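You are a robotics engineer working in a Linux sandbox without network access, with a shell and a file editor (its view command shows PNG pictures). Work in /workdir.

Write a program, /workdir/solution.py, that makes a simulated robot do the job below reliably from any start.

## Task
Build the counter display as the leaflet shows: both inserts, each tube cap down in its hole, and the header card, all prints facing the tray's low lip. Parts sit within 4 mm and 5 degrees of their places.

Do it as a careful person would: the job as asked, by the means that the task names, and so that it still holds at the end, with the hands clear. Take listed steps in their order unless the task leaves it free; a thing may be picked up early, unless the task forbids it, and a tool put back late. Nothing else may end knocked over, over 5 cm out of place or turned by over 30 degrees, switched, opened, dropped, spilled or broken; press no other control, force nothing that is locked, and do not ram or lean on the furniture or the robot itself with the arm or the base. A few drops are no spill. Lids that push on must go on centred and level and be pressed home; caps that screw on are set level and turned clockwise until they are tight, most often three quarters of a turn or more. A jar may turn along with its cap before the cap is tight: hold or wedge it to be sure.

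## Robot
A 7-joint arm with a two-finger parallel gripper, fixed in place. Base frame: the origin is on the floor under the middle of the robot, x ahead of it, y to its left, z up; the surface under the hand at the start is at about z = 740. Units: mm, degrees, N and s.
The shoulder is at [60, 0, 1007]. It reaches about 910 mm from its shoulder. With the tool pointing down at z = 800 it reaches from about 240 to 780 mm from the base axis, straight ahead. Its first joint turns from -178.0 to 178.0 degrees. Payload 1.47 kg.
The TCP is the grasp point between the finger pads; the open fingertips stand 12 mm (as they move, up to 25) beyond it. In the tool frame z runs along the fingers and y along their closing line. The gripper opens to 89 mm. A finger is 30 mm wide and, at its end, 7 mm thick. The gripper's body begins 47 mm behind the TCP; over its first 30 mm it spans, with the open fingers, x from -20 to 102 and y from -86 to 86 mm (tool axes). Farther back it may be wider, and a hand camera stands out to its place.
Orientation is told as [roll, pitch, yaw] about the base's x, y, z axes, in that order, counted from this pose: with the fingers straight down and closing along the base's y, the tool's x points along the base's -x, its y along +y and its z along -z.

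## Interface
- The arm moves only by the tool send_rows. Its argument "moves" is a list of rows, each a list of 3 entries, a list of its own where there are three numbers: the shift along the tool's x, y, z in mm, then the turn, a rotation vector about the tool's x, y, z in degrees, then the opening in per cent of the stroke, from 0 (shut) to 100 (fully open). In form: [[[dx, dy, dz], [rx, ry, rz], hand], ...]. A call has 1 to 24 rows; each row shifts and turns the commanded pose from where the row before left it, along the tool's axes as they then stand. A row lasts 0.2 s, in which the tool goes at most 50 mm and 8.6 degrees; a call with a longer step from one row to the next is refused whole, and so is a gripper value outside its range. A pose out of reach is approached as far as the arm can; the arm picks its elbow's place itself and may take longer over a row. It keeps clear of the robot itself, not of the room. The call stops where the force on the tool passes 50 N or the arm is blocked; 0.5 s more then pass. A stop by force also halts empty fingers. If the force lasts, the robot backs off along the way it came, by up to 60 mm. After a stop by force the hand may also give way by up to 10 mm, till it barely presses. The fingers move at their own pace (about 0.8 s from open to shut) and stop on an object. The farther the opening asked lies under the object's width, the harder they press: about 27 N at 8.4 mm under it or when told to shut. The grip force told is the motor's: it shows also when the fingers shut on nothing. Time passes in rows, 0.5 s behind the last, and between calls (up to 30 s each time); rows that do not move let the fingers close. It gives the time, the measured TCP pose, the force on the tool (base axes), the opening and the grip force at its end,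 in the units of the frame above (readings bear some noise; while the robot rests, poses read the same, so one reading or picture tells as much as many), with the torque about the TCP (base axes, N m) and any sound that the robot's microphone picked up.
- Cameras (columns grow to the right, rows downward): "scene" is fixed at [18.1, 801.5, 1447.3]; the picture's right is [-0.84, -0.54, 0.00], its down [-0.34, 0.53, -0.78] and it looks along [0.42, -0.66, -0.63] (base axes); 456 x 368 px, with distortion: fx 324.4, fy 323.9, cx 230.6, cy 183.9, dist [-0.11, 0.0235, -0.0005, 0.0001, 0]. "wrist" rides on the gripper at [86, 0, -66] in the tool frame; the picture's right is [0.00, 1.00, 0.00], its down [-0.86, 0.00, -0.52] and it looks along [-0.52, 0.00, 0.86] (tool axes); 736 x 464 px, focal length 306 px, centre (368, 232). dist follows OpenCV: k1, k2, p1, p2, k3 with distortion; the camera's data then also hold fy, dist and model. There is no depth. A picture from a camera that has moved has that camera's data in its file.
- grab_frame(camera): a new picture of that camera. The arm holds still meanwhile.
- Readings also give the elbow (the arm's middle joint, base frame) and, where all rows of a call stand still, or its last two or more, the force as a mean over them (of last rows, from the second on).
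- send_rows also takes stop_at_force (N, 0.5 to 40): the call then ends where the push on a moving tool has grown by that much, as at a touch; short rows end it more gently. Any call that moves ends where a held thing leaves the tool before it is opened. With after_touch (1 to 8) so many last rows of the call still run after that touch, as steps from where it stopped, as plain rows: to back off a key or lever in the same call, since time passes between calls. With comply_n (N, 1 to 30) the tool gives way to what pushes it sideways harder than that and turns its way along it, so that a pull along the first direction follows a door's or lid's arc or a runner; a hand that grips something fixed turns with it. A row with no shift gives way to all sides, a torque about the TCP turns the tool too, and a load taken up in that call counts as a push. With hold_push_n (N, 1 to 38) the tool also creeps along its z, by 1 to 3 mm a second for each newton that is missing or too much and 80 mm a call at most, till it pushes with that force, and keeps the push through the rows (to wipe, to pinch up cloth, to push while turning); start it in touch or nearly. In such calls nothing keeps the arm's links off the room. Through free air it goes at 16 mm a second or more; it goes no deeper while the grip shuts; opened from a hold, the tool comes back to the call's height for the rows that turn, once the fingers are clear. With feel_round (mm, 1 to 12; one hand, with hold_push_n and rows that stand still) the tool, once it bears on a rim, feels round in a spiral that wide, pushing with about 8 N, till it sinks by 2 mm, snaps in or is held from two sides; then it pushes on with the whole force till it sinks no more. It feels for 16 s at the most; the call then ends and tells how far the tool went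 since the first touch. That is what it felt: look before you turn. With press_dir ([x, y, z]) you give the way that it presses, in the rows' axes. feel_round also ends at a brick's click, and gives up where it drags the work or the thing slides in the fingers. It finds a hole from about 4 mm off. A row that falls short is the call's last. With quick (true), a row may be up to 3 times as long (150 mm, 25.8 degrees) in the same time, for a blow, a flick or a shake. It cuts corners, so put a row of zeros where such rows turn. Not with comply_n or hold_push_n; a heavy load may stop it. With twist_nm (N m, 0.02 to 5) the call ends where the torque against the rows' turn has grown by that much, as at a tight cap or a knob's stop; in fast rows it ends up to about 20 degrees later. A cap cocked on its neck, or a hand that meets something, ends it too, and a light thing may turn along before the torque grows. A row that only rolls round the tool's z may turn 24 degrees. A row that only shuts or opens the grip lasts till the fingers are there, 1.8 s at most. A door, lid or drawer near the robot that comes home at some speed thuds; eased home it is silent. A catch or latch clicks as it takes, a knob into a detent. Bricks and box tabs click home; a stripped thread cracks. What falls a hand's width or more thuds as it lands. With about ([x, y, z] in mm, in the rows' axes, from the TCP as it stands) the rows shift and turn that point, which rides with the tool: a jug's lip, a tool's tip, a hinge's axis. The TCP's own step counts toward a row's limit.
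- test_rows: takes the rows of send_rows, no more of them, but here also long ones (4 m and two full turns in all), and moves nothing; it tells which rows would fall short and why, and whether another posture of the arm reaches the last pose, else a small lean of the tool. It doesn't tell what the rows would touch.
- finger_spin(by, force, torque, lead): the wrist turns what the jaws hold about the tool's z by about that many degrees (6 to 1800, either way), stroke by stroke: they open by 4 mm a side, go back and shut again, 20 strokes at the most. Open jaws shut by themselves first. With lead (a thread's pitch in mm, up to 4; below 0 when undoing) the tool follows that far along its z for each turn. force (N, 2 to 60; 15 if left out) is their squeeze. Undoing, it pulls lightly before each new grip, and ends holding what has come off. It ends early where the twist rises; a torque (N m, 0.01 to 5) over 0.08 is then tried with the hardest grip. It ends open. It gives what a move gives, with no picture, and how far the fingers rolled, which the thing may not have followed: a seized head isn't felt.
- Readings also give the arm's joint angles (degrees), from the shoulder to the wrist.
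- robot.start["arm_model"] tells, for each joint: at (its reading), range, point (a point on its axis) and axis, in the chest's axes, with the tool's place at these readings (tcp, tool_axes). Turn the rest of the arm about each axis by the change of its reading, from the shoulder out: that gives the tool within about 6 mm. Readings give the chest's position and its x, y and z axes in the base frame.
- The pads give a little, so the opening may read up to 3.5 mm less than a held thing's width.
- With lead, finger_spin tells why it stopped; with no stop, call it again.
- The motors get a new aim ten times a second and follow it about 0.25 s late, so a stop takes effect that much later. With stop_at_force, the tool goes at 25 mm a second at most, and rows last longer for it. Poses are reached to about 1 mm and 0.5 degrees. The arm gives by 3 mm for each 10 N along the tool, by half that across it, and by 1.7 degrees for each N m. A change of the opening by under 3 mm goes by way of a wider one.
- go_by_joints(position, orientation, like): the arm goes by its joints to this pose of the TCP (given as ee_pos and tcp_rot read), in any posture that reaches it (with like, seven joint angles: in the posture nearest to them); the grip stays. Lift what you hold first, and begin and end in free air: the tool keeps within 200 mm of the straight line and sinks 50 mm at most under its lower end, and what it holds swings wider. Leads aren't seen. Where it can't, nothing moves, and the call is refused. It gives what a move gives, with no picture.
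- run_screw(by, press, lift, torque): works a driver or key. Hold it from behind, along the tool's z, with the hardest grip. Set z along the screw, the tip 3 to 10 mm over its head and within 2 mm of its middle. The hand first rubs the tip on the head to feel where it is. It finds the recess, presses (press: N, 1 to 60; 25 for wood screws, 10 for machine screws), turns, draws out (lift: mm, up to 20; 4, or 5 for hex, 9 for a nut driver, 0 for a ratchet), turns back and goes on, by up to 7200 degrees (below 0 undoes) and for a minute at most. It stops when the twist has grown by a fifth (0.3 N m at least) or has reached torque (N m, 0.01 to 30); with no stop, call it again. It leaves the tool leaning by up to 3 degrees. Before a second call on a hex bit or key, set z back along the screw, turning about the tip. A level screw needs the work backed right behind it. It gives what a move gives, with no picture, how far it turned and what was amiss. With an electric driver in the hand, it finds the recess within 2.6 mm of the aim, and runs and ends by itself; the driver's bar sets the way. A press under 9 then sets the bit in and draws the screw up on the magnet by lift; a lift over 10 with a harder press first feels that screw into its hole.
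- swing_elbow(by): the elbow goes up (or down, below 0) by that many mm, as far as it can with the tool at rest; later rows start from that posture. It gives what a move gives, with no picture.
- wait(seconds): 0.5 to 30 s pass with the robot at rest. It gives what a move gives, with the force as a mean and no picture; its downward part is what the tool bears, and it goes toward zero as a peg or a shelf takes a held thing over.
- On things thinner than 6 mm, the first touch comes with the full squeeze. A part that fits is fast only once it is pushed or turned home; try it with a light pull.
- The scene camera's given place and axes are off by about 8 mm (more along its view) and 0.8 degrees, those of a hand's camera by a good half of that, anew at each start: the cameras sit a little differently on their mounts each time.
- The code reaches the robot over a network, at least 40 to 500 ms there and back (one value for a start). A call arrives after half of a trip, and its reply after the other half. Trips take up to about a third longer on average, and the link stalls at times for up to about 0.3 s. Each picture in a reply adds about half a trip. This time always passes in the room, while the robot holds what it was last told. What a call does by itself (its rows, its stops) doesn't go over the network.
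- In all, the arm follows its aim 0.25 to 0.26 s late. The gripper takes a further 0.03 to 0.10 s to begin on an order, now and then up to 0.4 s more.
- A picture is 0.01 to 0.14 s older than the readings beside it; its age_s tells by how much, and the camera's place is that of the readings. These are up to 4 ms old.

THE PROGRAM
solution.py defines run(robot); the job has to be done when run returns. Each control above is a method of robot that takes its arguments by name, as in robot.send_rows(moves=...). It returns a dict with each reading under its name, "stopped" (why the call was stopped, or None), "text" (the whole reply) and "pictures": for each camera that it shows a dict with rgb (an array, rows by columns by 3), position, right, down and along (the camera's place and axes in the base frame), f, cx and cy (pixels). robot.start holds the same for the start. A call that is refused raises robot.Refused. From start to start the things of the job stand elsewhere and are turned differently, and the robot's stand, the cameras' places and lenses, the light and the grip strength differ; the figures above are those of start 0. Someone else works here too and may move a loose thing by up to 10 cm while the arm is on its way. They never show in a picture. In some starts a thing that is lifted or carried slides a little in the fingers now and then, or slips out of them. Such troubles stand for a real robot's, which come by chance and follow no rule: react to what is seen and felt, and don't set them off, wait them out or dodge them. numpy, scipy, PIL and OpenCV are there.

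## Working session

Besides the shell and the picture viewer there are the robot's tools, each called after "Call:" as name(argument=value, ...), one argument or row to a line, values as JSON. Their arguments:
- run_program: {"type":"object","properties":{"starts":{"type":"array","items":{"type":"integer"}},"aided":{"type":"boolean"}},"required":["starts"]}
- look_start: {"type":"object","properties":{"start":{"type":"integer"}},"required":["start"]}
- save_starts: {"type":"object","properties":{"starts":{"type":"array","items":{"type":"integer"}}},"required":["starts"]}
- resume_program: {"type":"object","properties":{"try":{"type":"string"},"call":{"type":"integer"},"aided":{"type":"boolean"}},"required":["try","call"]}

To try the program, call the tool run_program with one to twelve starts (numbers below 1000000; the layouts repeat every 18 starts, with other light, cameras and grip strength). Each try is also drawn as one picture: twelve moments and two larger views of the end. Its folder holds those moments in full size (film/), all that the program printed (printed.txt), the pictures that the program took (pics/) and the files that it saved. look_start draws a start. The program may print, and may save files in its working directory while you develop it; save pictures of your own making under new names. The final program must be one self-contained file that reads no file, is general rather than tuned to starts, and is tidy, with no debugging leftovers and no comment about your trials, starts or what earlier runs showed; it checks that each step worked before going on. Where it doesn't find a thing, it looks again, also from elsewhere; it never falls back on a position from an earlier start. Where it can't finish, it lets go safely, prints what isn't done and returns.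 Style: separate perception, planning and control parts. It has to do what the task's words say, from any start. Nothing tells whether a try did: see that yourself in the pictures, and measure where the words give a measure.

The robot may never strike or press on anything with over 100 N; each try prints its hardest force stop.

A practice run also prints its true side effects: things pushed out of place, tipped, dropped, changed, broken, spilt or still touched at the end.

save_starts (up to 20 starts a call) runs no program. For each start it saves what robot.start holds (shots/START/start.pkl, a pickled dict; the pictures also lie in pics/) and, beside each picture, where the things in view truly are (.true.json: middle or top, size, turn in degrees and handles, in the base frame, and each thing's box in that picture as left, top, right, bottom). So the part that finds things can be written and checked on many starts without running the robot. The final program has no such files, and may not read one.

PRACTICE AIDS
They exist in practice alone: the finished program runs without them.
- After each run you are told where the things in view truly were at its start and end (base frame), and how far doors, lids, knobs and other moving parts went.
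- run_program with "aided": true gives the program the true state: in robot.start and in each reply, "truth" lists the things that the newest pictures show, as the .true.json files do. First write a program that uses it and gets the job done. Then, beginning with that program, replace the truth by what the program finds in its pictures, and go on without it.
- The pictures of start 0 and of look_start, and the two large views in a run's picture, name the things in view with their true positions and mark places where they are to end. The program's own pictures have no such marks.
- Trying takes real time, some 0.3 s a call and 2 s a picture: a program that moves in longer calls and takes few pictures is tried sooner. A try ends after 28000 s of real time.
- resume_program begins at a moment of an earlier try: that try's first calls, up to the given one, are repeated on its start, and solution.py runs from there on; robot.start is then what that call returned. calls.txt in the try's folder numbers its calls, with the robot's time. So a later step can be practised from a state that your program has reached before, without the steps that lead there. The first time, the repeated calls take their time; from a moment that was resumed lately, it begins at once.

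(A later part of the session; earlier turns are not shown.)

```bash
cd /workdir; cat dev/src/c_see.py
```

```text
# ======================================================================================
# Perception
# ======================================================================================

# How far a fit may move a thing: shifts along, then turns about, its level axes.
ON_TABLE = np.array([30, 30, 0, 0, 0, 15.0])
LEANING = np.array([30, 30, 0, 3, 0, 15.0])
ANY_WAY = np.array([30, 30, 30, 15, 15, 15.0])
BETWEEN_PADS = np.array([10, 1, 10, 1, 10, 0.5])
MOUNT_SPREAD = np.array([6, 6, 12, 0.8, 0.8, 0.8])


def colour_maps(rgb, grey):
    """For each named colour, how well each pixel shows it (0 to 1), judged against the table's grey."""
    red, green, blue = np.moveaxis(np.log((rgb + 6) / (grey + 6)), -1, 0)
    hue = np.degrees(np.arctan2(blue - green, red - green))
    strength, light = np.hypot(blue - green, red - green), green

    def tint(low, high, least):
        return ramp(hue, low - 4, low + 4) * ramp(hue, high + 4, high - 4) * ramp(strength, 0.7 * least, 1.3 * least)

    plain = ramp(strength, 0.14, 0.08)
    maps = {"plain": plain * ramp(light, -1.2, -0.9), "coloured": 1 - plain,
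            "white": plain * ramp(light, 0.15, 0.3),
            "table": plain * ramp(light, 0.38, 0.24) * ramp(light, -1.2, -0.9),
            "paper": ramp(strength, 0.2, 0.14) * ramp(light, 0.1, 0.24),
            "pale": ramp(strength, 0.3, 0.22) * ramp(light, 0.05, 0.25),
            "brown": tint(-56, -15, 0.17) * ramp(light, -0.1, -0.3),
            "card": tint(-62, -20, 0.09) * ramp(light, 0.2, 0.0),
            "tan": tint(-74, -46, 0.24),
            "pink": tint(-22, 30, 0.13), "green": tint(-170, -98, 0.13), "blue": tint(105, 165, 0.3),
            "cream": tint(-92, -44, 0.09),
            "black": ramp(light, -0.8, -1.0) * ramp(strength, 0.3, 0.2)}
    maps["bright tan"] = maps["tan"] * ramp(light, -0.2, 0.0)
    maps["part"] = np.maximum(maps["coloured"], maps["white"])
    maps["print"] = np.maximum(maps["card"], maps["pale"])
    return {name: (255 * values).astype(np.uint8) for name, values in maps.items()}


class View:
    """One picture of the wrist camera."""

    def __init__(self, picture, eye):
        self.eye = eye
        self.focal, self.centre = picture["f"], np.array([picture["cx"], picture["cy"]]) - 0.5
        self.given = np.eye(4)
        axes = np.array([picture["right"], picture["down"], picture["along"]], float).T
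        self.given[:3, :3], self.given[:3, 3] = Rotation.from_matrix(axes).as_matrix(), picture["position"]
        self.rgb = cv2.GaussianBlur(np.asarray(picture["rgb"], np.float32), (0, 0), 0.6)
        self.maps = colour_maps(cv2.GaussianBlur(self.rgb, (0, 0), 0.7), self._table_grey())
        self.open = ~self._hand()

    @property
    def pose(self):
        return self.given @ self.eye.mount

    def project(self, points, pose=None):
        """The pixels of some points; those that are not in front of the lens fall far outside."""
        pose = self.pose if pose is None else pose
        seen = (points - pose[:3, 3]) @ pose[:3, :3]
        ahead = seen[..., 2:] > 15
        return np.where(ahead, seen[..., :2] / np.where(ahead, seen[..., 2:], 1) * self.focal + self.centre, -1e4)

    def lookup(self, image, pixels):
        """The values of an image at the nearest pixels, zero outside it."""
        height, width = image.shape[:2]
        column, row = np.moveaxis(np.rint(pixels).astype(int), -1, 0)
        inside = (column > 1) & (column < width - 2) & (row > 1) & (row < height - 2)
        return image[row * inside, column * inside] * inside

    def colours(self, pixels):
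        return cv2.remap(self.rgb, pixels.astype(np.float32), None, cv2.INTER_LINEAR, borderMode=cv2.BORDER_REPLICATE)

    def hides(self, things, points):
        """Which points lie behind or in any of the things."""
        into, half = solids(things)
        start, end = placed(into, self.pose[None, :3, 3]), placed(into, points)
        along = end - start + 1e-9
        low, high = (-half[:, None] - start) / along, (half[:, None] - start) / along
        enters, leaves = np.minimum(low, high).max(-1), np.maximum(low, high).min(-1)
        return ((enters < leaves) & (enters < 0.995) & (leaves > 0)).any(0)

    def cover(self, thing):
        """Takes a thing's outline out of the part of the picture that is looked at."""
        corners = thing.shape.corners
        spokes = np.linspace(corners, corners.mean(0), 12).reshape(-1, 3)
        pixels = self.project(placed(thing.pose, spokes))
        pixels = pixels[pixels[:, 0] > -1e4]
        if len(pixels) > 2:
            mask = np.zeros(self.open.shape, np.uint8)
            cv2.fillConvexPoly(mask, cv2.convexHull(pixels.astype(np.int32)), 1)
            self.open = self.open & (cv2.dilate(mask, np.ones((5, 5), np.uint8)) == 0)

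    def _table_grey(self):
        """The table's colour in this picture: the commonest one near the last known."""
        pixels = self.project(lattice(range(400, 780, 6), range(-330, 560, 6), [self.eye.table]))
        pixels = pixels[self.lookup(np.ones(self.rgb.shape[:2], bool), pixels)]
        if len(pixels) > 150:
            seen = np.log(self.colours(pixels[:, None])[:, 0] + 6)
            seen = seen[seen[:, 1] > np.log(55)]
            grey = np.median(seen, 0) if self.eye.grey is None else np.log(self.eye.grey + 6)
            for spread in (0.14, 0.08, 0.06):
                off = seen - grey
                alike = seen[(np.ptp(off, axis=1) < spread) & (np.abs(off[:, 1]) < 0.3)]
                if len(alike) > 60:
                    grey = np.median(alike, 0)
            if self.eye.grey is None:
                self.eye.grey = np.exp(grey) - 6
            return (np.exp(grey) - 6).astype(np.float32)
        return np.float32([120, 120, 120] if self.eye.grey is None else self.eye.grey)

    def _hand(self):
        black = (self.maps["black"] > 128).astype(np.uint8)
        black[:int(self.centre[1]) + 25] = 0
        black = cv2.morphologyEx(black, cv2.MORPH_OPEN, np.ones((7, 7), np.uint8))
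        black = cv2.morphologyEx(black, cv2.MORPH_CLOSE, np.ones((9, 9), np.uint8))
        return cv2.dilate(black, np.ones((9, 9), np.uint8)) > 0


@dataclass
class Edges:
    """Points of a thing, in its own axes, with the edges found for them in one view."""
    view: View
    points: np.ndarray
    normals: np.ndarray
    pixels: np.ndarray
    sought: int

    def misfit(self, pose, camera=None):
        return ((self.view.project(placed(pose, self.points), camera) - self.pixels) * self.normals).sum(1)


def silhouette(view, thing):
    """Points along a thing's outline in a view, with the outward normals there."""
    corners = thing.shape.corners
    pixels = view.project(placed(thing.pose, corners))
    if pixels.min() <= -1e4:
        return np.zeros((0, 3)), np.zeros((0, 2))
    first = cv2.convexHull(pixels.astype(np.float32), returnPoints=False)[:, 0]
    second = np.roll(first, -1)
    sides = pixels[second] - pixels[first]
    normals = unit(sides[:, ::-1] * (1, -1))
    normals *= np.sign((normals * (pixels[first] - pixels[first].mean(0))).sum(1, keepdims=True))
    ends = np.r_[0, np.cumsum(np.minimum(np.linalg.norm(sides, axis=1), 300))]
    side, share = np.divmod(np.interp(np.arange(1, ends[-1], 3), ends, np.arange(len(ends))), 1)
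    side = side.astype(int)
    return corners[first[side]] + share[:, None] * (corners[second[side]] - corners[first[side]]), normals[side]


def rim_line(view, thing, rim):
    """The points of a rim that face the camera, with the normals that lead away from its colour."""
    world = placed(thing.pose, rim.points)
    pixels = view.project(world)
    normals = unit((np.roll(pixels, -1, 0) - np.roll(pixels, 1, 0))[:, ::-1] * (1, -1))
    if rim.near_half:
        keep = (unit(world - world.mean(0)) * unit(view.pose[:3, 3] - world)).sum(1) > 0
        inner = view.project(world + 3 * thing.pose[:3, 2])
    else:
        keep = np.full(len(world), (view.pose[:3, 3] - world[0]) @ thing.pose[:3, 2] > 0)
        inner = view.project(world + (-3 if rim.hole else 3) * unit(world.mean(0) - world))
    normals *= np.sign(((pixels - inner) * normals).sum(1, keepdims=True))
    return rim.points[keep], normals[keep]


def find_edges(view, thing, line, colour, reach, blockers, shaded=False):
    """Seeks, along each normal of a line, the strongest step from a colour to another or a darker one."""
    points, normals = line
    world = placed(thing.pose, points)
    pixels = view.project(world)
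    free = view.lookup(view.open, pixels) & ~view.hides(blockers, world)
    points, normals, pixels = points[free], normals[free], pixels[free]
    if not len(points):
        return Edges(view, points, normals, pixels, 0)
    offsets = np.arange(-reach, reach + 0.01, 0.25)
    along = lambda extra: pixels[:, None] + normals[:, None] * (offsets[None, :, None] + extra)
    step = np.linalg.norm(view.colours(along(0.9)) - view.colours(along(-0.9)), axis=-1)
    inner, outer = (view.lookup(view.maps[colour], along(extra)).astype(int) for extra in (-2.2, 2.2))
    ends = outer < inner - 80
    if shaded:
        ends |= view.colours(along(2.2)).sum(-1) < 0.82 * view.colours(along(-2.2)).sum(-1)
    peak = (step >= np.roll(step, 1, 1)) & (step >= np.roll(step, -1, 1)) & (np.abs(offsets) < reach)
    merit = step * (peak & ends & (inner > 110) & view.lookup(view.open, along(2.2))) * (1 - 0.3 * np.abs(offsets) / reach)
    best, rows = merit.argmax(1).clip(1, len(offsets) - 2), np.arange(len(points))
    before, here, after = (step[rows, best + k] for k in (-1, 0, 1))
    offset = offsets[best] + 0.125 * (after - before) / np.maximum(2 * here - before - after, 1e-3)
    found = merit[rows, best] > 9
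    return Edges(view, points[found], normals[found], (pixels + normals * offset[:, None])[found], len(points))


def edges_of(view, thing, reach, blockers):
    """The edges of a thing in a view. Outlines are left out where they would lie against other parts."""
    shape, found = thing.shape, []
    if thing.kind == "card":
        if unit(view.pose[:3, 3] - thing.middle) @ thing.pose[:3, 1] > -0.2:
            return []
        blockers = [*blockers, block_of(thing)] if thing.rest == "upright" else blockers
    if thing.rest in shape.rests or not shape.rims:
        found.append(find_edges(view, thing, silhouette(view, thing), shape.colour, reach, blockers))
    for rim in shape.rims:
        if rim.colour != "plain" or thing.rest == "held":
            found.append(find_edges(view, thing, rim_line(view, thing, rim), rim.colour, reach, blockers,
                                    shaded=rim.colour != "coloured"))
    return found


def adjusted(misfit, values, spread, scale):
    """The values, expected within a spread around zero, that make the misfits small; outliers count for little."""
    errors = misfit(values)
    slopes = np.stack([(misfit(values + 0.01 * step) - errors) / 0.01 for step in np.eye(len(values))], axis=1)
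    change = np.zeros(len(values))
    for _ in range(8):
        weighted = slopes.T / (1 + ((errors + slopes @ change) / scale) ** 2)
        change = -np.linalg.solve(weighted @ slopes + np.diag(spread ** -2.0), weighted @ errors + values / spread ** 2)
    return values + change


def support(pairs):
    """The share of the sought edges that were found where their things' poses put them."""
    fitting = sum((np.abs(edges.misfit(thing.pose)) < 1).sum() for thing, edges in pairs)
    return fitting / max(20, sum(edges.sought for _, edges in pairs))


def nudged(thing, twist):
    """A thing's pose after a twist in the level axes at its origin."""
    level = frame(thing.pose[:3, 3], heading(thing.pose))
    return level @ twisted(twist) @ inverse(level) @ thing.pose


class Eye:
    """Finds things in views. Learns how the camera really sits on the hand and how high the table is."""

    def __init__(self):
        self.mount = np.eye(4)
        self.table = TABLE_HEIGHT
        self.grey = None

    def resting(self, kind, rest, x, y, yaw):
        return Thing(kind, frame((x, y, self.table), yaw) @ SHAPES[kind].rests[rest][0], rest)

    @staticmethod
    def likeness(views, patches, poses):
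        """For each pose, how well the views show the patches (0 to 1); unseen patches count for little."""
        total = np.zeros(len(poses))
        for patch in patches:
            world = placed(poses, patch.points)
            shown, seen = np.zeros(world.shape[:2]), np.zeros(world.shape[:2])
            for view in views:
                pixels = view.project(world)
                weight = view.lookup(view.open, pixels).astype(float)
                if patch.facing is not None:
                    sight = unit(view.pose[:3, 3] - world)
                    weight *= ramp((sight * (poses[:, :3, :3] @ patch.facing)[:, None]).sum(-1), 0.08, 0.3)
                shown += weight * view.lookup(view.maps[patch.colour], pixels) / 255
                seen += weight
            share = (shown if patch.shown else seen - shown) / np.maximum(seen, 1e-6)
            trust = np.minimum(seen, 1)
            total += np.log(0.02 + 0.98 * ((share * trust).sum(1) + 0.1) / (trust.sum(1) + 0.3))
        return np.exp(total / len(patches))

    def shows(self, views, thing, rest=None):
        """How well the views show a thing at its pose."""
        return self.likeness(views, thing.shape.rests[rest or thing.rest][1], thing.pose[None])[0]

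    def search(self, views, kind, rest, area, count=1):
        """The likeliest places of a kind of thing in an area (x range, y range), as (likeness, thing)."""
        shape = SHAPES[kind]
        lie, patches = shape.rests[rest]
        yaws = np.arange(*shape.headings, dtype=float)

        def rated(places, used):
            poses = np.tile(np.eye(4), (len(places), 1, 1))
            poses[:, :3, :3] = Rotation.from_euler("z", places[:, 2:], degrees=True).as_matrix()
            poses[:, :2, 3], poses[:, 2, 3] = places[:, :2], self.table
            return np.concatenate([self.likeness(views, used, part @ lie)
                                   for part in np.array_split(poses, len(poses) // 20000 + 1)])

        spots = lattice(np.arange(*area[0], shape.grain), np.arange(*area[1], shape.grain), [-90])
        spots = spots[rated(spots, patches[:1]) > 0.4]
        places = np.c_[np.repeat(spots[:, :2], len(yaws), 0), np.tile(yaws, len(spots))]
        if len(places):
            places = places[rated(places, patches[1:2]) > 0.5]
        if not len(places):
            return []
        scores, found = rated(places, patches), []
        around = lattice(*[np.linspace(-0.7, 0.7, 5)] * 3) * (shape.grain, shape.grain, shape.headings[2])
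        while len(found) < count and scores.max() > 0.3:
            near = places[scores.argmax()] + around
            fine = rated(near, patches)
            best = near[fine >= fine.max() - 0.01].mean(0)
            found.append((fine.max(), self.resting(kind, rest, *best)))
            local = placed(inverse(frame((*best[:2], 0), best[2])), places)[:, :2]
            scores[(np.abs(local) < np.abs(placed(lie, shape.corners)[:, :2]).max(0) + 12).all(1)] = 0
        return sorted(found, key=lambda entry: -entry[0])

    def fit(self, views, thing, freedom=ON_TABLE, blockers=(), reaches=(7, 4, 2, 2)):
        """Moves a thing till its edges lie on those in the views.

        Gives the moved thing and the share of its visible edges that were found there.
        """
        axes = np.eye(6)[freedom > 0]
        values, moved = np.zeros(len(axes)), thing
        for reach in reaches:
            edges = [found for view in views for found in edges_of(view, moved, reach, blockers)]

            def misfit(trial):
                pose = nudged(thing, trial @ axes)
                return np.concatenate([[]] + [found.misfit(pose) for found in edges])

            values = adjusted(misfit, values, axes @ freedom, max(0.5, reach / 4))
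            moved = thing.at(nudged(thing, values @ axes))
        return moved, support([(moved, found) for found in edges])

    def calibrate(self, views, things, blockers=(), reaches=(6, 4, 2, 2)):
        """Fits the camera's mount and the places of some things on the table to the views, all at once.

        Gives the share of their visible edges that were found.
        """
        spread = np.r_[MOUNT_SPREAD, np.tile(ON_TABLE[[0, 1, 5]], len(things))]

        def posed(trial):
            return [nudged(thing, np.r_[x, y, 0, 0, 0, yaw]) for thing, (x, y, yaw) in zip(things, trial[6:].reshape(-1, 3))]

        for reach in reaches:
            pairs = [(thing, found) for thing in things for view in views
                     for found in edges_of(view, thing, reach, [other for other in blockers if other is not thing])]

            def misfit(trial):
                cameras = {view: view.given @ twisted(trial) for view in views}
                poses = dict(zip(things, posed(trial)))
                return np.concatenate([found.misfit(poses[thing], cameras[found.view]) for thing, found in pairs])

            start = np.r_[twist_between(np.eye(4), self.mount), np.zeros(3 * len(things))]
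            values = adjusted(misfit, start, spread, max(0.5, reach / 4))
            for thing, pose in zip(things, posed(values)):
                thing.pose = pose
            self.mount = twisted(values)
        return support(pairs)
```

```bash
cd /workdir; cat dev/src/d_stock.py
```

```text
WORK_AREA = ((200, 1050), (-560, 780))
LIKELY, SUPPORTED = 0.62, 0.3


def area_around(point, radius):
    return [(value - radius, value + radius) for value in point[:2]]


def masked(views, things):
    """Copies of some views in which the things are not looked at."""
    copies = [copy.copy(view) for view in views]
    for view, thing in itertools.product(copies, things):
        view.cover(thing)
    return copies


def variants(thing):
    """The poses that a thing's colours don't tell apart."""
    return [thing, thing.at(thing.pose @ frame(yaw=180))] if thing.kind == "tray" else [thing]


def facing_print(eye, views, tube):
    """The tube, turned over about its axis if its dark label is on the other side."""
    label, brightness = lattice((-6, 0, 6), [0], (45, 55, 65)), []
    plain = lattice((-9, 0, 9), [0], [90])
    for view in views:
        side = unit(view.pose[:3, 3] - tube.middle) @ tube.pose[:3, 1]
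        spots = [view.project(placed(tube.pose, points + (0, np.sign(side) * depth, 0)))
                 for points, depth in ((label, 6), (plain, 2))]
        if abs(side) > 0.5 and all(view.lookup(view.open, pixels).all() for pixels in spots):
            dark, light = (np.percentile(view.colours(pixels[:, None]).sum(-1), 30) for pixels in spots)
            brightness.append(np.sign(side) * (dark / light - 0.72))
    return tube if np.sum(brightness) >= 0 else tube.at(tube.pose @ frame(yaw=180))


def sightings(eye, views, kind, area, others, count=1):
    """Up to count things of a kind that rest on the table in an area, best first; others are known and not sought."""
    views = masked(views, [other for other in others if other.kind in ("leaflet", "card") or other.rest == "held"])
    freedom = LEANING if kind == "card" else ON_TABLE
    rated = []
    for rest in SHAPES[kind].rests:
        for likeness, rough in eye.search(views, kind, rest, area, count + 3):
            for variant in variants(rough) if likeness > LIKELY else []:
                thing, share = eye.fit(views, variant, freedom, [other for other in others if other.kind != "block"])
                likeness = eye.shows(views, thing)
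                if likeness > LIKELY and share > SUPPORTED:
                    rated.append((likeness * share, thing))
    found = []
    for _, thing in sorted(rated, key=lambda entry: -entry[0]):
        if len(found) < count and all(np.linalg.norm(thing.middle - other.middle) > 22 for other in found + others):
            found.append(facing_print(eye, views, thing) if thing.is_tube else thing)
    return found


def take_stock(eye, views):
    """Finds everything on the table in the first views, and the camera's mount with it."""

    def roughly(kind, seen, count=1, rest="upright"):
        return [thing for likeness, thing in eye.search(seen, kind, rest, WORK_AREA, count) if likeness > LIKELY]

    tall = roughly("leaflet", views) + roughly("card", views)
    clear = masked(views, tall)
    flat = roughly("tray", clear) + roughly("tall insert", clear, 2)
    wanted = collections.Counter(colour + " tube" for row in TUBE_ROWS.values() for colour in row)
    tubes = [tube for kind, count in wanted.items() for tube in roughly(kind, masked(clear, flat), count, "lying")]
    if tubes:
        eye.calibrate(clear, tubes, reaches=(12, 9, 6, 4, 2))
    things = roughly("leaflet", views) + roughly("tin", views)
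    for kind, count in {"card": 1, "tray": 1, "tall insert": 1, "low insert": 1, **wanted}.items():
        things += sightings(eye, views, kind, WORK_AREA, things, count)
    return things + [block_of(thing) for thing in things if thing.kind == "card"]
```

```bash
cd /workdir; cat dev/src/e_plan.py
```

```text
# ======================================================================================
# Planning
# ======================================================================================

FINGERS_DOWN = np.diag([1.0, -1, -1, 1])
CAMERA_AT, CAMERA_SLANT = np.array([86.0, 0, -66]), 31.0
FINGER_HALF_WIDTH, STROKE = 15.0, 89.0
TRAVEL_MARGIN, TABLE_MARGIN = 16.0, 24.0


def hand(at, yaw, tilt=0.0):
    """A tool pose with the camera on the side of the azimuth yaw; tilt swings the fingers away from that side."""
    return frame(at, yaw, tilt) @ FINGERS_DOWN


def fingertip(width):
    """How far the fingertips stand beyond the TCP at an opening."""
    return np.sqrt(55 ** 2 - (width / 2 - 8.84) ** 2) - 30.04


def hand_balls(width):
    """Balls (x, y, z, radius) in the tool's axes that cover the hand."""
    tip, pad = fingertip(width), width / 2
    finger = [*[(x, pad + y, tip - z, 0) for x in both(FINGER_HALF_WIDTH) for y in (0, 7) for z in (0, 11)],
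              *[(x, pad + 3.5, tip - z, 3.5) for x in (-8, 0, 8) for z in (3.5, 11)],
              *[(x, pad + 6.5, tip - z, 7) for x in both(9) for z in (22, 33)],
              *[(x, pad + 12, tip - 45, 12) for x in both(8)], (0, pad + 25, tip - 63, 20), (0, pad / 2 + 36, -77, 23),
              (0, 18, -102, 40), (-49, 15, -100, 18), (-49, 15, -128, 18)]
    body = [(0, 0, -135, 45), (95, 0, -76, 30), (60, 0, -88, 27), (55, 0, -125, 27),
            (0, 0, -175, 48), (0, 0, -215, 52), (0, 0, -250, 55)]
    return np.r_[finger, np.multiply(finger, (1, -1, 1, 1)), body]


def part_balls(thing):
    """Balls (x, y, z, radius) in a part's axes that mark out its surface."""
    if thing.is_tube:
        heights = np.linspace(CAP_RADIUS, TUBE_LENGTH - 2, 8)
        radii = np.interp(heights, (CAP_HEIGHT, TUBE_LENGTH), (CAP_RADIUS, 1.5))
        halves = np.interp(heights, (CAP_HEIGHT, TUBE_LENGTH), (CAP_RADIUS, CRIMP_WIDTH / 2)) - radii
        return np.r_[[(side * x, 0, z, r) for x, z, r in zip(halves, heights, radii) for side in (-1, 1)],
                     np.c_[circle(CAP_RADIUS, (0, 0, 0), 6), np.zeros(6)]]
    low, high = thing.shape.corners.min(0), thing.shape.corners.max(0)
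    points = lattice(*[np.linspace(a, b, int((b - a) / 24) + 2) if b - a > 5 else [0] for a, b in zip(low, high)])
    return np.c_[points, np.full(len(points), CARD_THICKNESS / 2 * (thing.kind == "card"))]


def gaps(points, boxes):
    """The distance from each point to the nearest box; below zero inside one."""
    into, half = boxes
    flat = points.reshape(-1, 3)
    low, high = flat.min(0), flat.max(0)
    near = np.linalg.norm(np.maximum(np.abs(placed(into, (low + high)[None] / 2)[:, 0]) - half, 0), axis=1)
    near = near < np.linalg.norm(high - low) / 2 + 130
    beyond = np.abs(placed(into[near], flat)) - half[near, None]
    distance = np.linalg.norm(np.maximum(beyond, 0), axis=-1) + np.minimum(beyond.max(-1), 0)
    return distance.min(0, initial=130).reshape(points.shape[:-1])


class Kinematics:
    """The arm's joints, with the elbow up and the third joint at zero wherever a posture is chosen."""

    POINTS = np.array([(0, 0, 0), (0, 0, 0), (0, 0, 293), (52.5, 0, 293), (-25, 0, 635.5), (-25, 0, 635.5),
                       (-101, 0, 732.5)])
    TOOL = frame((-101, 0, 882.3), yaw=180)
    LOW = np.array([-165, -108, -1, 30, -150, 12, -166])
    HIGH = np.array([165, 110, 1, 168, 150, 165, 166])
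    SWEEP = np.array([10, 10, 6, 8, 5, 5, 2.5])

    def __init__(self, shoulder):
        self.shoulder = np.asarray(shoulder, float)

    def forward(self, joints):
        """The tool poses, and points along the forearm, for rows of joint angles."""
        joints = np.radians(np.atleast_2d(joints))
        chain, places = frame(self.shoulder), []
        for index, point in enumerate(self.POINTS):
            places.append(np.broadcast_to(placed(chain, point[None]), (len(joints), 1, 3)))
            a, b = (0, 1) if index % 2 == 0 else (2, 0)
            turn = np.tile(np.eye(4), (len(joints), 1, 1))
            turn[:, a, a] = turn[:, b, b] = np.cos(joints[:, index])
            turn[:, b, a] = np.sin(joints[:, index])
            turn[:, a, b] = -turn[:, b, a]
            turn[:, :3, 3] = point - turn[:, :3, :3] @ point
            chain = chain @ turn
        return chain @ self.TOOL, places[3] + np.linspace(0.4, 1, 4)[:, None] * (places[5] - places[3])

    def posture(self, pose, like=None):
        """Joint angles that reach a pose, nearest to some others; None where there are none."""
        last = np.radians(np.arange(-168, 169, 1.5))
        cos, sin = np.cos(last)[:, None], np.sin(last)[:, None]
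        along = pose[:3, 2]
        offset, hinge = sin * pose[:3, 1] - cos * pose[:3, 0], -sin * pose[:3, 0] - cos * pose[:3, 1]
        wrist = pose[:3, 3] - 246.8 * along + 76 * offset - self.shoulder
        upper, fore = np.hypot(52.5, 293), np.hypot(77.5, 342.5)
        upper_slant, fore_slant = np.arctan2(52.5, 293), np.arctan2(77.5, 342.5)
        stretch = ((wrist ** 2).sum(1) - upper ** 2 - fore ** 2) / (2 * upper * fore)
        bend = np.arccos(np.clip(stretch, -1, 1))
        base = np.arctan2(wrist[:, 1], wrist[:, 0])
        lift = (np.arctan2(np.hypot(wrist[:, 0], wrist[:, 1]), wrist[:, 2]) - upper_slant
                - np.arctan2(fore * np.sin(bend), upper + fore * np.cos(bend)))
        elbow = bend + upper_slant + fore_slant
        forearm = np.c_[np.sin(lift + elbow) * np.cos(base), np.sin(lift + elbow) * np.sin(base), np.cos(lift + elbow)]
        side = np.c_[-np.sin(base), np.cos(base), 0 * base]
        roll = np.arctan2(-(hinge * np.cross(side, forearm)).sum(1), (hinge * side).sum(1))
        pitch = np.arctan2(-(offset * forearm).sum(1), forearm @ along)
        angles = np.degrees(np.c_[base, lift, 0 * base, elbow, roll, pitch, last])
        skew = (forearm * hinge).sum(1)
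        found = [angles[i] + skew[i] / (skew[i] - skew[i + 1]) * wrapped(angles[i + 1] - angles[i])
                 for i in np.nonzero((skew[:-1] < 0) != (skew[1:] < 0))[0]]
        found = [joints for joints in found if (joints >= self.LOW).all() and (joints <= self.HIGH).all()]
        like = np.array([0, 0, 0, 90, 0, 90, 0]) if like is None else like
        return min(found, key=lambda joints: self.travel(joints, like), default=None)

    def travel(self, start, end):
        """About how far the hand sweeps between two postures."""
        return np.linalg.norm((np.asarray(start) - end) * self.SWEEP, axis=-1)

    def between(self, start, end, step):
        return np.linspace(start, end, int(self.travel(start, end) / step) + 2)

    def azimuth(self, point):
        return np.degrees(np.arctan2(*(point[:2] - self.shoulder[:2])[::-1]))

    def outward(self, point):
        return unit((point - self.shoulder) * (1, 1, 0))


class Space:
    """The free room for the arm with one opening and one load among some things."""

    def __init__(self, kinematics, table, things, width, load=None, hold=None):
        self.kinematics, self.table = kinematics, table
        base = frame(kinematics.shoulder * (1, 1, 0) + (0, 0, 900))
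        into, half = solids(things)
        self.boxes = np.r_[into, [inverse(base)]], np.r_[half, [(70, 70, 170)]]
        self.balls = hand_balls(width)
        if load is not None:
            balls = part_balls(load)
            self.balls = np.r_[self.balls, np.c_[placed(hold, balls[:, :3]), balls[:, 3]]]

    def clearance(self, joints, table_margin=0.0):
        """For rows of joint angles, the least distance to the things or to a level over the table."""
        poses, forearm = self.kinematics.forward(joints)
        points = np.concatenate([placed(poses, self.balls[:, :3]), forearm], axis=1)
        radii = np.r_[self.balls[:, 3], np.full(forearm.shape[1], 60)]
        return (np.minimum(gaps(points, self.boxes), points[..., 2] - self.table - table_margin) - radii).min(1)

    def route(self, start, goal):
        """Postures that lead freely and low from one to another, or None."""
        for margin, extra in ((TRAVEL_MARGIN, None), (TRAVEL_MARGIN, 0), (TRAVEL_MARGIN, 150), (TRAVEL_MARGIN / 2, 300)):
            path = self._shortest(np.array([start, goal] + ([] if extra is None else self._vias(start, goal, extra))), margin)
            if path is not None:
                return path
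        return None

    def _vias(self, start, goal, extra):
        """Postures above and nearer than the direct way, and some more at random around it."""
        kinematics, chance, vias = self.kinematics, np.random.default_rng(extra), []
        offsets = [(share, back, 0, up) for share in (0, 0.33, 0.67, 1) for back in (0, 70, 160)
                   for up in (0, 25, 55, 95, 140, 200, 270)]
        offsets += list(chance.uniform((0, -120, -150, 0), (1, 220, 150, 220), (extra, 4)))
        for share, back, aside, up in offsets:
            joints = start + share * (goal - start)
            pose = kinematics.forward(joints)[0][0]
            out = kinematics.outward(pose[:3, 3])
            via = kinematics.posture(shifted(pose, np.cross((0, 0, 1), out) * aside - out * back + (0, 0, up)), joints)
            if via is not None:
                vias += [via] + [np.r_[via[:6], end[6]] for end in (start, goal) if abs(end[6] - via[6]) > 30]
        return vias

    def _shortest(self, nodes, margin):
        """The shortest free way from the first node to the second; the margin may taper toward both."""
        kinematics = self.kinematics
        ends = kinematics.forward(nodes[:2])[0][:, :3, 3]
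        tight = self.clearance(nodes[:2], TABLE_MARGIN)

        def free(joints):
            away = np.linalg.norm(kinematics.forward(joints)[0][:, None, :3, 3] - ends, axis=-1)
            return self.clearance(joints, TABLE_MARGIN) >= np.minimum(margin, (tight - 2 + 0.08 * away).min(1))

        nodes = nodes[np.r_[True, True, free(nodes)[2:]]]
        heights = kinematics.forward(nodes)[0][:, 2, 3]
        costs = kinematics.travel(nodes[:, None], nodes[None]) + 60 + 0.4 * np.abs(heights[:, None] - heights)
        checked = set()
        for _ in range(600):
            before = dijkstra(costs, indices=1, return_predecessors=True)[1]
            path = [0]
            while path[-1] > 1 or len(path) == 1:
                path.append(before[path[-1]])
            if path[-1] < 0:
                return None
            for a, b in zip(path, path[1:]):
                if (a, b) not in checked and not free(kinematics.between(nodes[a], nodes[b], 16)).all():
                    costs[a, b] = costs[b, a] = 0
                    break
                checked.add((a, b))
            else:
                return nodes[path]
        return None


@dataclass
class Grasp:
    """How the hand takes a part. hold is the part's pose in the tool's axes once the pads have aligned it."""
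    pose: np.ndarray
    hold: np.ndarray
    width: float
    opening: float
    release: float
    cost: float
    sideways: bool = False


@dataclass
class Station:
    """A tool pose at a part, and the pose before it from which a straight line leads there."""
    pose: np.ndarray
    way: np.ndarray
    before: np.ndarray
    cost: float


@dataclass
class Move:
    thing: Thing
    grasp: Grasp
    pick: Station
    target: Thing
    put: Station

    @property
    def cost(self):
        return self.grasp.cost + self.pick.cost + self.put.cost


def top_grasp(thing, side, along, tilt, lean, depth, widths, cost):
    """A grasp over the top of an upright part, across its thickness.

    side: the azimuth of the camera in the part's axes; along: how far toward it the fingers are;
    tilt: within the part's plane; lean: out of it; widths: the part's, before taking, after letting go
    """
    pinch = frame((0, 0, thing.shape.corners[:, 2].max() - depth), side) @ frame((along, 0, 0))
    tool = hand((0, 0, 0), 0, tilt) @ frame((0, 0, -fingertip(widths[0])))
    cost += 0.4 * abs(along) + 1.5 * abs(tilt) + 6 * abs(lean)
    return Grasp(thing.pose @ pinch @ frame(roll=lean) @ tool, inverse(pinch @ tool), *widths, cost)


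def insert_grasps(insert, firm):
    """Grasps of an insert; the firm ones are upright, near the middle and shallow enough for the tray."""
    widths = (INSERT_WIDTH, INSERT_WIDTH + 17, INSERT_WIDTH + 5)
    depth = 13 if insert.kind == "tall insert" else 8
    if firm:
        return [top_grasp(insert, side, along, 0, 0, depth, widths, 0) for side in (0, 180) for along in (0, 20, -20, 40, -40)]
    return [top_grasp(insert, side, along, tilt, lean, 15, widths, 0) for side in (0, 180) for along in (0, 30, -30, 60, -60)
            for tilt in (0, 20, -20, 35, -35) for lean in (0, 6, -6, 12, -12, 18, -18)]


def card_grasps(card):
    """Grasps of the card; those from which the camera sees the near edge from top to bottom come first."""
    widths = (CARD_THICKNESS, 30, 22)
    grasps = [top_grasp(card, side, along, tilt, lean, 22, widths, 0) for side in (0, 180) for along in (25, 45, 65, 0, -30, -60)
              for tilt in (0, 15, -15, 30, -30, 45, -45) for lean in (0, 3, -3, 6, -6, 9, -9)]
    for grasp in grasps:
        grasp.cost += 60 * (abs(placed(inverse(grasp.hold), CAMERA_AT[None])[0, 0]) < CARD_WIDTH / 2 + 12)
    return grasps


def crimp_grasps(tube):
    return [top_grasp(tube, side, 0, tilt, 0, 16, (6, 30, 22), 0) for side in (0, 180) for tilt in (0, 12, -12)]


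def flank_grasps(tube, table, for_standing):
    """Grasps of a lying tube by its flanks. For standing it up, the hand leans over the crimp."""
    axis, grasps = tube.pose[:3, 2], []
    level = frame((*tube.middle[:2], table + 1.5), np.degrees(np.arctan2(axis[1], axis[0])))
    if for_standing:
        choices = [(0, tilt, along, 1.5 * (27 - tilt) + along) for tilt in (27, 21, 15, 9) for along in (2, 12)]
    else:
        choices = [(side, tilt, 2, abs(tilt)) for side in (0, 180) for tilt in (0, 15, -15, -30, -45)]
    for side, tilt, along, cost in choices:
        reach = FINGER_HALF_WIDTH * (1 if side == 0 else -1) - np.copysign(FINGER_HALF_WIDTH, tilt)
        corner = frame((-np.copysign(FINGER_HALF_WIDTH, tilt), 0, -fingertip(31)))
        pose = level @ frame((along, 0, 0), side) @ frame((-reach * np.cos(np.radians(tilt)), 0, 0)) @ hand((0, 0, 0), 0, tilt) @ corner
        grasps.append(Grasp(pose, inverse(pose) @ tube.pose, 30, 47, 50, cost, sideways=True))
    return grasps


class Planner:
    """Chooses grasps, places to set things down, and places to look from."""

    def __init__(self, kinematics, eye, things):
        self.kinematics, self.eye, self.things = kinematics, eye, things
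        self.ground = None

    def mark_ground(self):
        """Takes the area among the things, as they stand now, as the part of the table that may be used."""
        feet = np.vstack([placed(thing.pose, thing.shape.corners) for thing in self.things])
        self.ground = cv2.convexHull(feet[feet[:, 2] < self.eye.table + 60, :2].astype(np.float32))

    def space(self, width, load=None, hold=None, without=()):
        things = [thing for thing in self.things if thing not in without and thing.rest != "held"]
        return Space(self.kinematics, self.eye.table, things, width, load, hold)

    def next_move(self, thing, goals):
        """The first move on a thing's way to one of its goals, or None where there is no way."""
        if thing.kind == "card":
            return self._move(thing, thing, card_grasps(thing), goals)
        if not thing.is_tube:
            direct = lambda insert: self._move(thing, insert, insert_grasps(insert, True), goals)
            return (direct(thing) or self._move(thing, thing, insert_grasps(thing, False), self._spots(thing), direct)
                    or self._move(thing, thing, insert_grasps(thing, False), goals))
        direct = lambda tube: self._move(thing, tube, crimp_grasps(tube), goals)
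        stand = lambda tube: self._move(thing, tube, flank_grasps(tube, self.eye.table, True),
                                        self._spots(thing, tube, standing=True), direct)
        if thing.rest == "upright":
            return direct(thing) or self._move(thing, thing, crimp_grasps(thing), self._spots(thing), direct)
        return stand(thing) or self._move(thing, thing, flank_grasps(thing, self.eye.table, False), self._spots(thing), stand)

    def _move(self, real, thing, grasps, targets, onward=None, enough=4):
        """The best of the first few moves that bring a thing to a target from which it can go on."""
        picks = ((grasp, self.pick_station(real, thing, grasp)) for grasp in sorted(grasps, key=lambda grasp: grasp.cost))
        picks = (pick for pick in picks if pick[1] is not None)
        picks = list(picks if onward is None else itertools.islice(picks, 4))
        moves = []
        for extra, target in targets if picks else ():
            own = [Move(thing, grasp, pick, target, put) for grasp, pick in picks
                   if (put := self.put_station(real, target, grasp)) is not None]
            after = onward(target) if own and onward else None
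            if own and (onward is None or after is not None):
                for move in own:
                    move.put.cost += extra + 0.03 * self.kinematics.travel(move.pick.before, move.put.before)
                    move.put.cost += after.cost if after else 0
                moves.append(min(own, key=lambda move: move.cost))
            if len(moves) >= enough:
                break
        return min(moves, key=lambda move: move.cost, default=None)

    def pick_station(self, real, thing, grasp):
        rise = {"card": 34, "tall insert": 45, "low insert": 45}.get(thing.kind, 70 if grasp.sideways else 45)
        return self._station(grasp.pose, [(0, 0, rise)], self.space(grasp.opening, without=[real]))

    def put_station(self, real, target, grasp):
        pose = target.pose @ inverse(grasp.hold)
        if target.rest != "built":
            away = [-55 * pose[:3, 2] + (0, 0, 20)] if grasp.sideways and target.rest == "upright" else []
            return self._station(pose, [(0, 0, 45)] + away, self.space(max(grasp.opening, grasp.release), without=[real]))
        lift = self.release_height(target, grasp.hold, grasp.release)
        rise = {"card": 50, "tall insert": 52, "low insert": 42}.get(target.kind, HOLE_DEPTH + 22)
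        return self._station(raised(pose, lift), [(0, 0, max(rise, lift + 12) - lift)],
                             self.space(grasp.release, without=[real]), least=0.5)

    def release_height(self, target, hold, width):
        """How far over its place a part must be let go, since a finger can't go down beside the tall insert."""
        if target.kind != "low insert":
            return 0.0
        tips = lattice(both(FINGER_HALF_WIDTH), both(width / 2), [fingertip(width)])
        return INSERT_HEIGHTS["tall insert"] + 2 - placed(inverse(hold), tips)[:, 2].min()

    def _station(self, pose, ways, space, least=1.0):
        """The station at a pose if straight lines from it along all the ways are free; the first is the way in."""
        joints = self.kinematics.posture(pose)
        ends = [] if joints is None else [self.kinematics.posture(shifted(pose, way), joints) for way in ways]
        if not ends or any(end is None or self.kinematics.travel(joints, end) > 450 for end in ends):
            return None
        clearance = space.clearance(np.vstack([np.linspace(joints, end, 5) for end in ends]))
        if clearance.min() < least or clearance[4] < 5:
            return None
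        stretched, wound = 50 - min(joints[3], ends[0][3]), abs(joints[6]) - 140
        cost = 3 * max(0, 10 - clearance[1:].min()) + 2 * max(0, stretched) + max(0, wound)
        return Station(pose, np.array(ways[-1], float), ends[0], cost)

    def _spots(self, real, thing=None, standing=False):
        """Free places on the table for a thing, each with its cost, the best first."""
        thing = thing or real
        low, high = self.ground.min(0)[0], self.ground.max(0)[0]
        places = lattice(np.arange(low[0], high[0], 25), np.arange(low[1], high[1], 25), [self.eye.table])
        reach = np.linalg.norm((places - self.kinematics.shoulder)[:, :2], axis=1)
        inside = np.array([cv2.pointPolygonTest(self.ground, tuple(place[:2]), True) for place in places])
        usable = (reach > 320) & (reach < 690) & (inside > 25)
        places, reach, inside = places[usable], reach[usable], inside[usable]
        lie = np.eye(4) if standing else inverse(frame((*thing.middle[:2], self.eye.table))) @ thing.pose
        boxes = solids([other for other in self.things if other is not real and other.rest != "held"])
        outline = part_balls(thing)[::2]
        spots = []
        for yaw in range(-180, 180, 30):
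            turned = frame(yaw=yaw) @ lie
            room = (gaps(places[:, None] + placed(turned, outline[:, :3]), boxes) - outline[:, 3]).min(1)
            cost = (0.12 * np.linalg.norm((places - thing.middle)[:, :2], axis=1) + 0.5 * np.maximum(0, 90 - room)
                    + 0.5 * np.maximum(0, 90 - inside) + 0.3 * np.maximum(0, reach - 600) + 0.05 * abs(yaw) * (not standing))
            spots += [(price, shifted(turned, place)) for price, place in zip(cost[room > 18], places[room > 18])]
        for price, pose in sorted(spots, key=lambda spot: spot[0])[:900]:
            yield price, thing.at(pose, "upright" if standing else thing.rest)

    def looking(self, camera, yaw, tilt):
        """The tool pose that puts the camera at a point."""
        pose = hand((0, 0, 0), yaw, tilt)
        return shifted(pose, camera - pose[:3, :3] @ CAMERA_AT)

    def survey_poses(self, turn=0.0):
        """Tool poses, above everything on the table, from which the camera sees all of it."""
        stops = ((45, 350, 0, -31), (42, 520, 0, -40), (10, 500, 0, -40), (-22, 480, 0, -40), (-25, 350, 0, -31),
                 (-10, 230, -80, -31), (10, 370, 0, -31))
        poses = []
        for azimuth, reach, yaw, tilt in stops:
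            camera = frame(self.kinematics.shoulder * (1, 1, 0), azimuth + turn) @ (reach, 0, self.eye.table + 435, 1)
            poses.append(self.looking(camera[:3], azimuth + turn + yaw, tilt))
        return poses

    def vantage(self, space, point, distances, yaws, tilts):
        """The first free posture in which the camera has a point ahead, above the fingers in its picture."""
        for distance, tilt, yaw in itertools.product(distances, tilts, yaws):
            sight = hand((0, 0, 0), yaw, tilt + CAMERA_SLANT - 8)[:3, 2]
            joints = self.kinematics.posture(self.looking(point - distance * sight, yaw, tilt))
            if joints is not None and joints[3] > 40 and space.clearance(joints, TABLE_MARGIN)[0] > TRAVEL_MARGIN + 8:
                return joints
        return None


def insert_goals(insert, tray):
    place = tray.pose @ frame((0, INSERT_PLACES[insert.kind], TRAY_FLOOR))
    return [(0, insert.at(place @ frame(yaw=yaw), "built")) for yaw in (0, 180)]


def hole_goal(tube, insert, index):
    """Where a tube goes; the insert's axes are those of the tray."""
    return tube.at(insert.pose @ frame((HOLE_XS[index], 0, INSERT_HEIGHTS[insert.kind] - HOLE_DEPTH)), "built")


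def slot_goal(card, tray):
    return card.at(tray.pose @ frame((0, SLOT_MIDDLE, TRAY_FLOOR)), "built")
```

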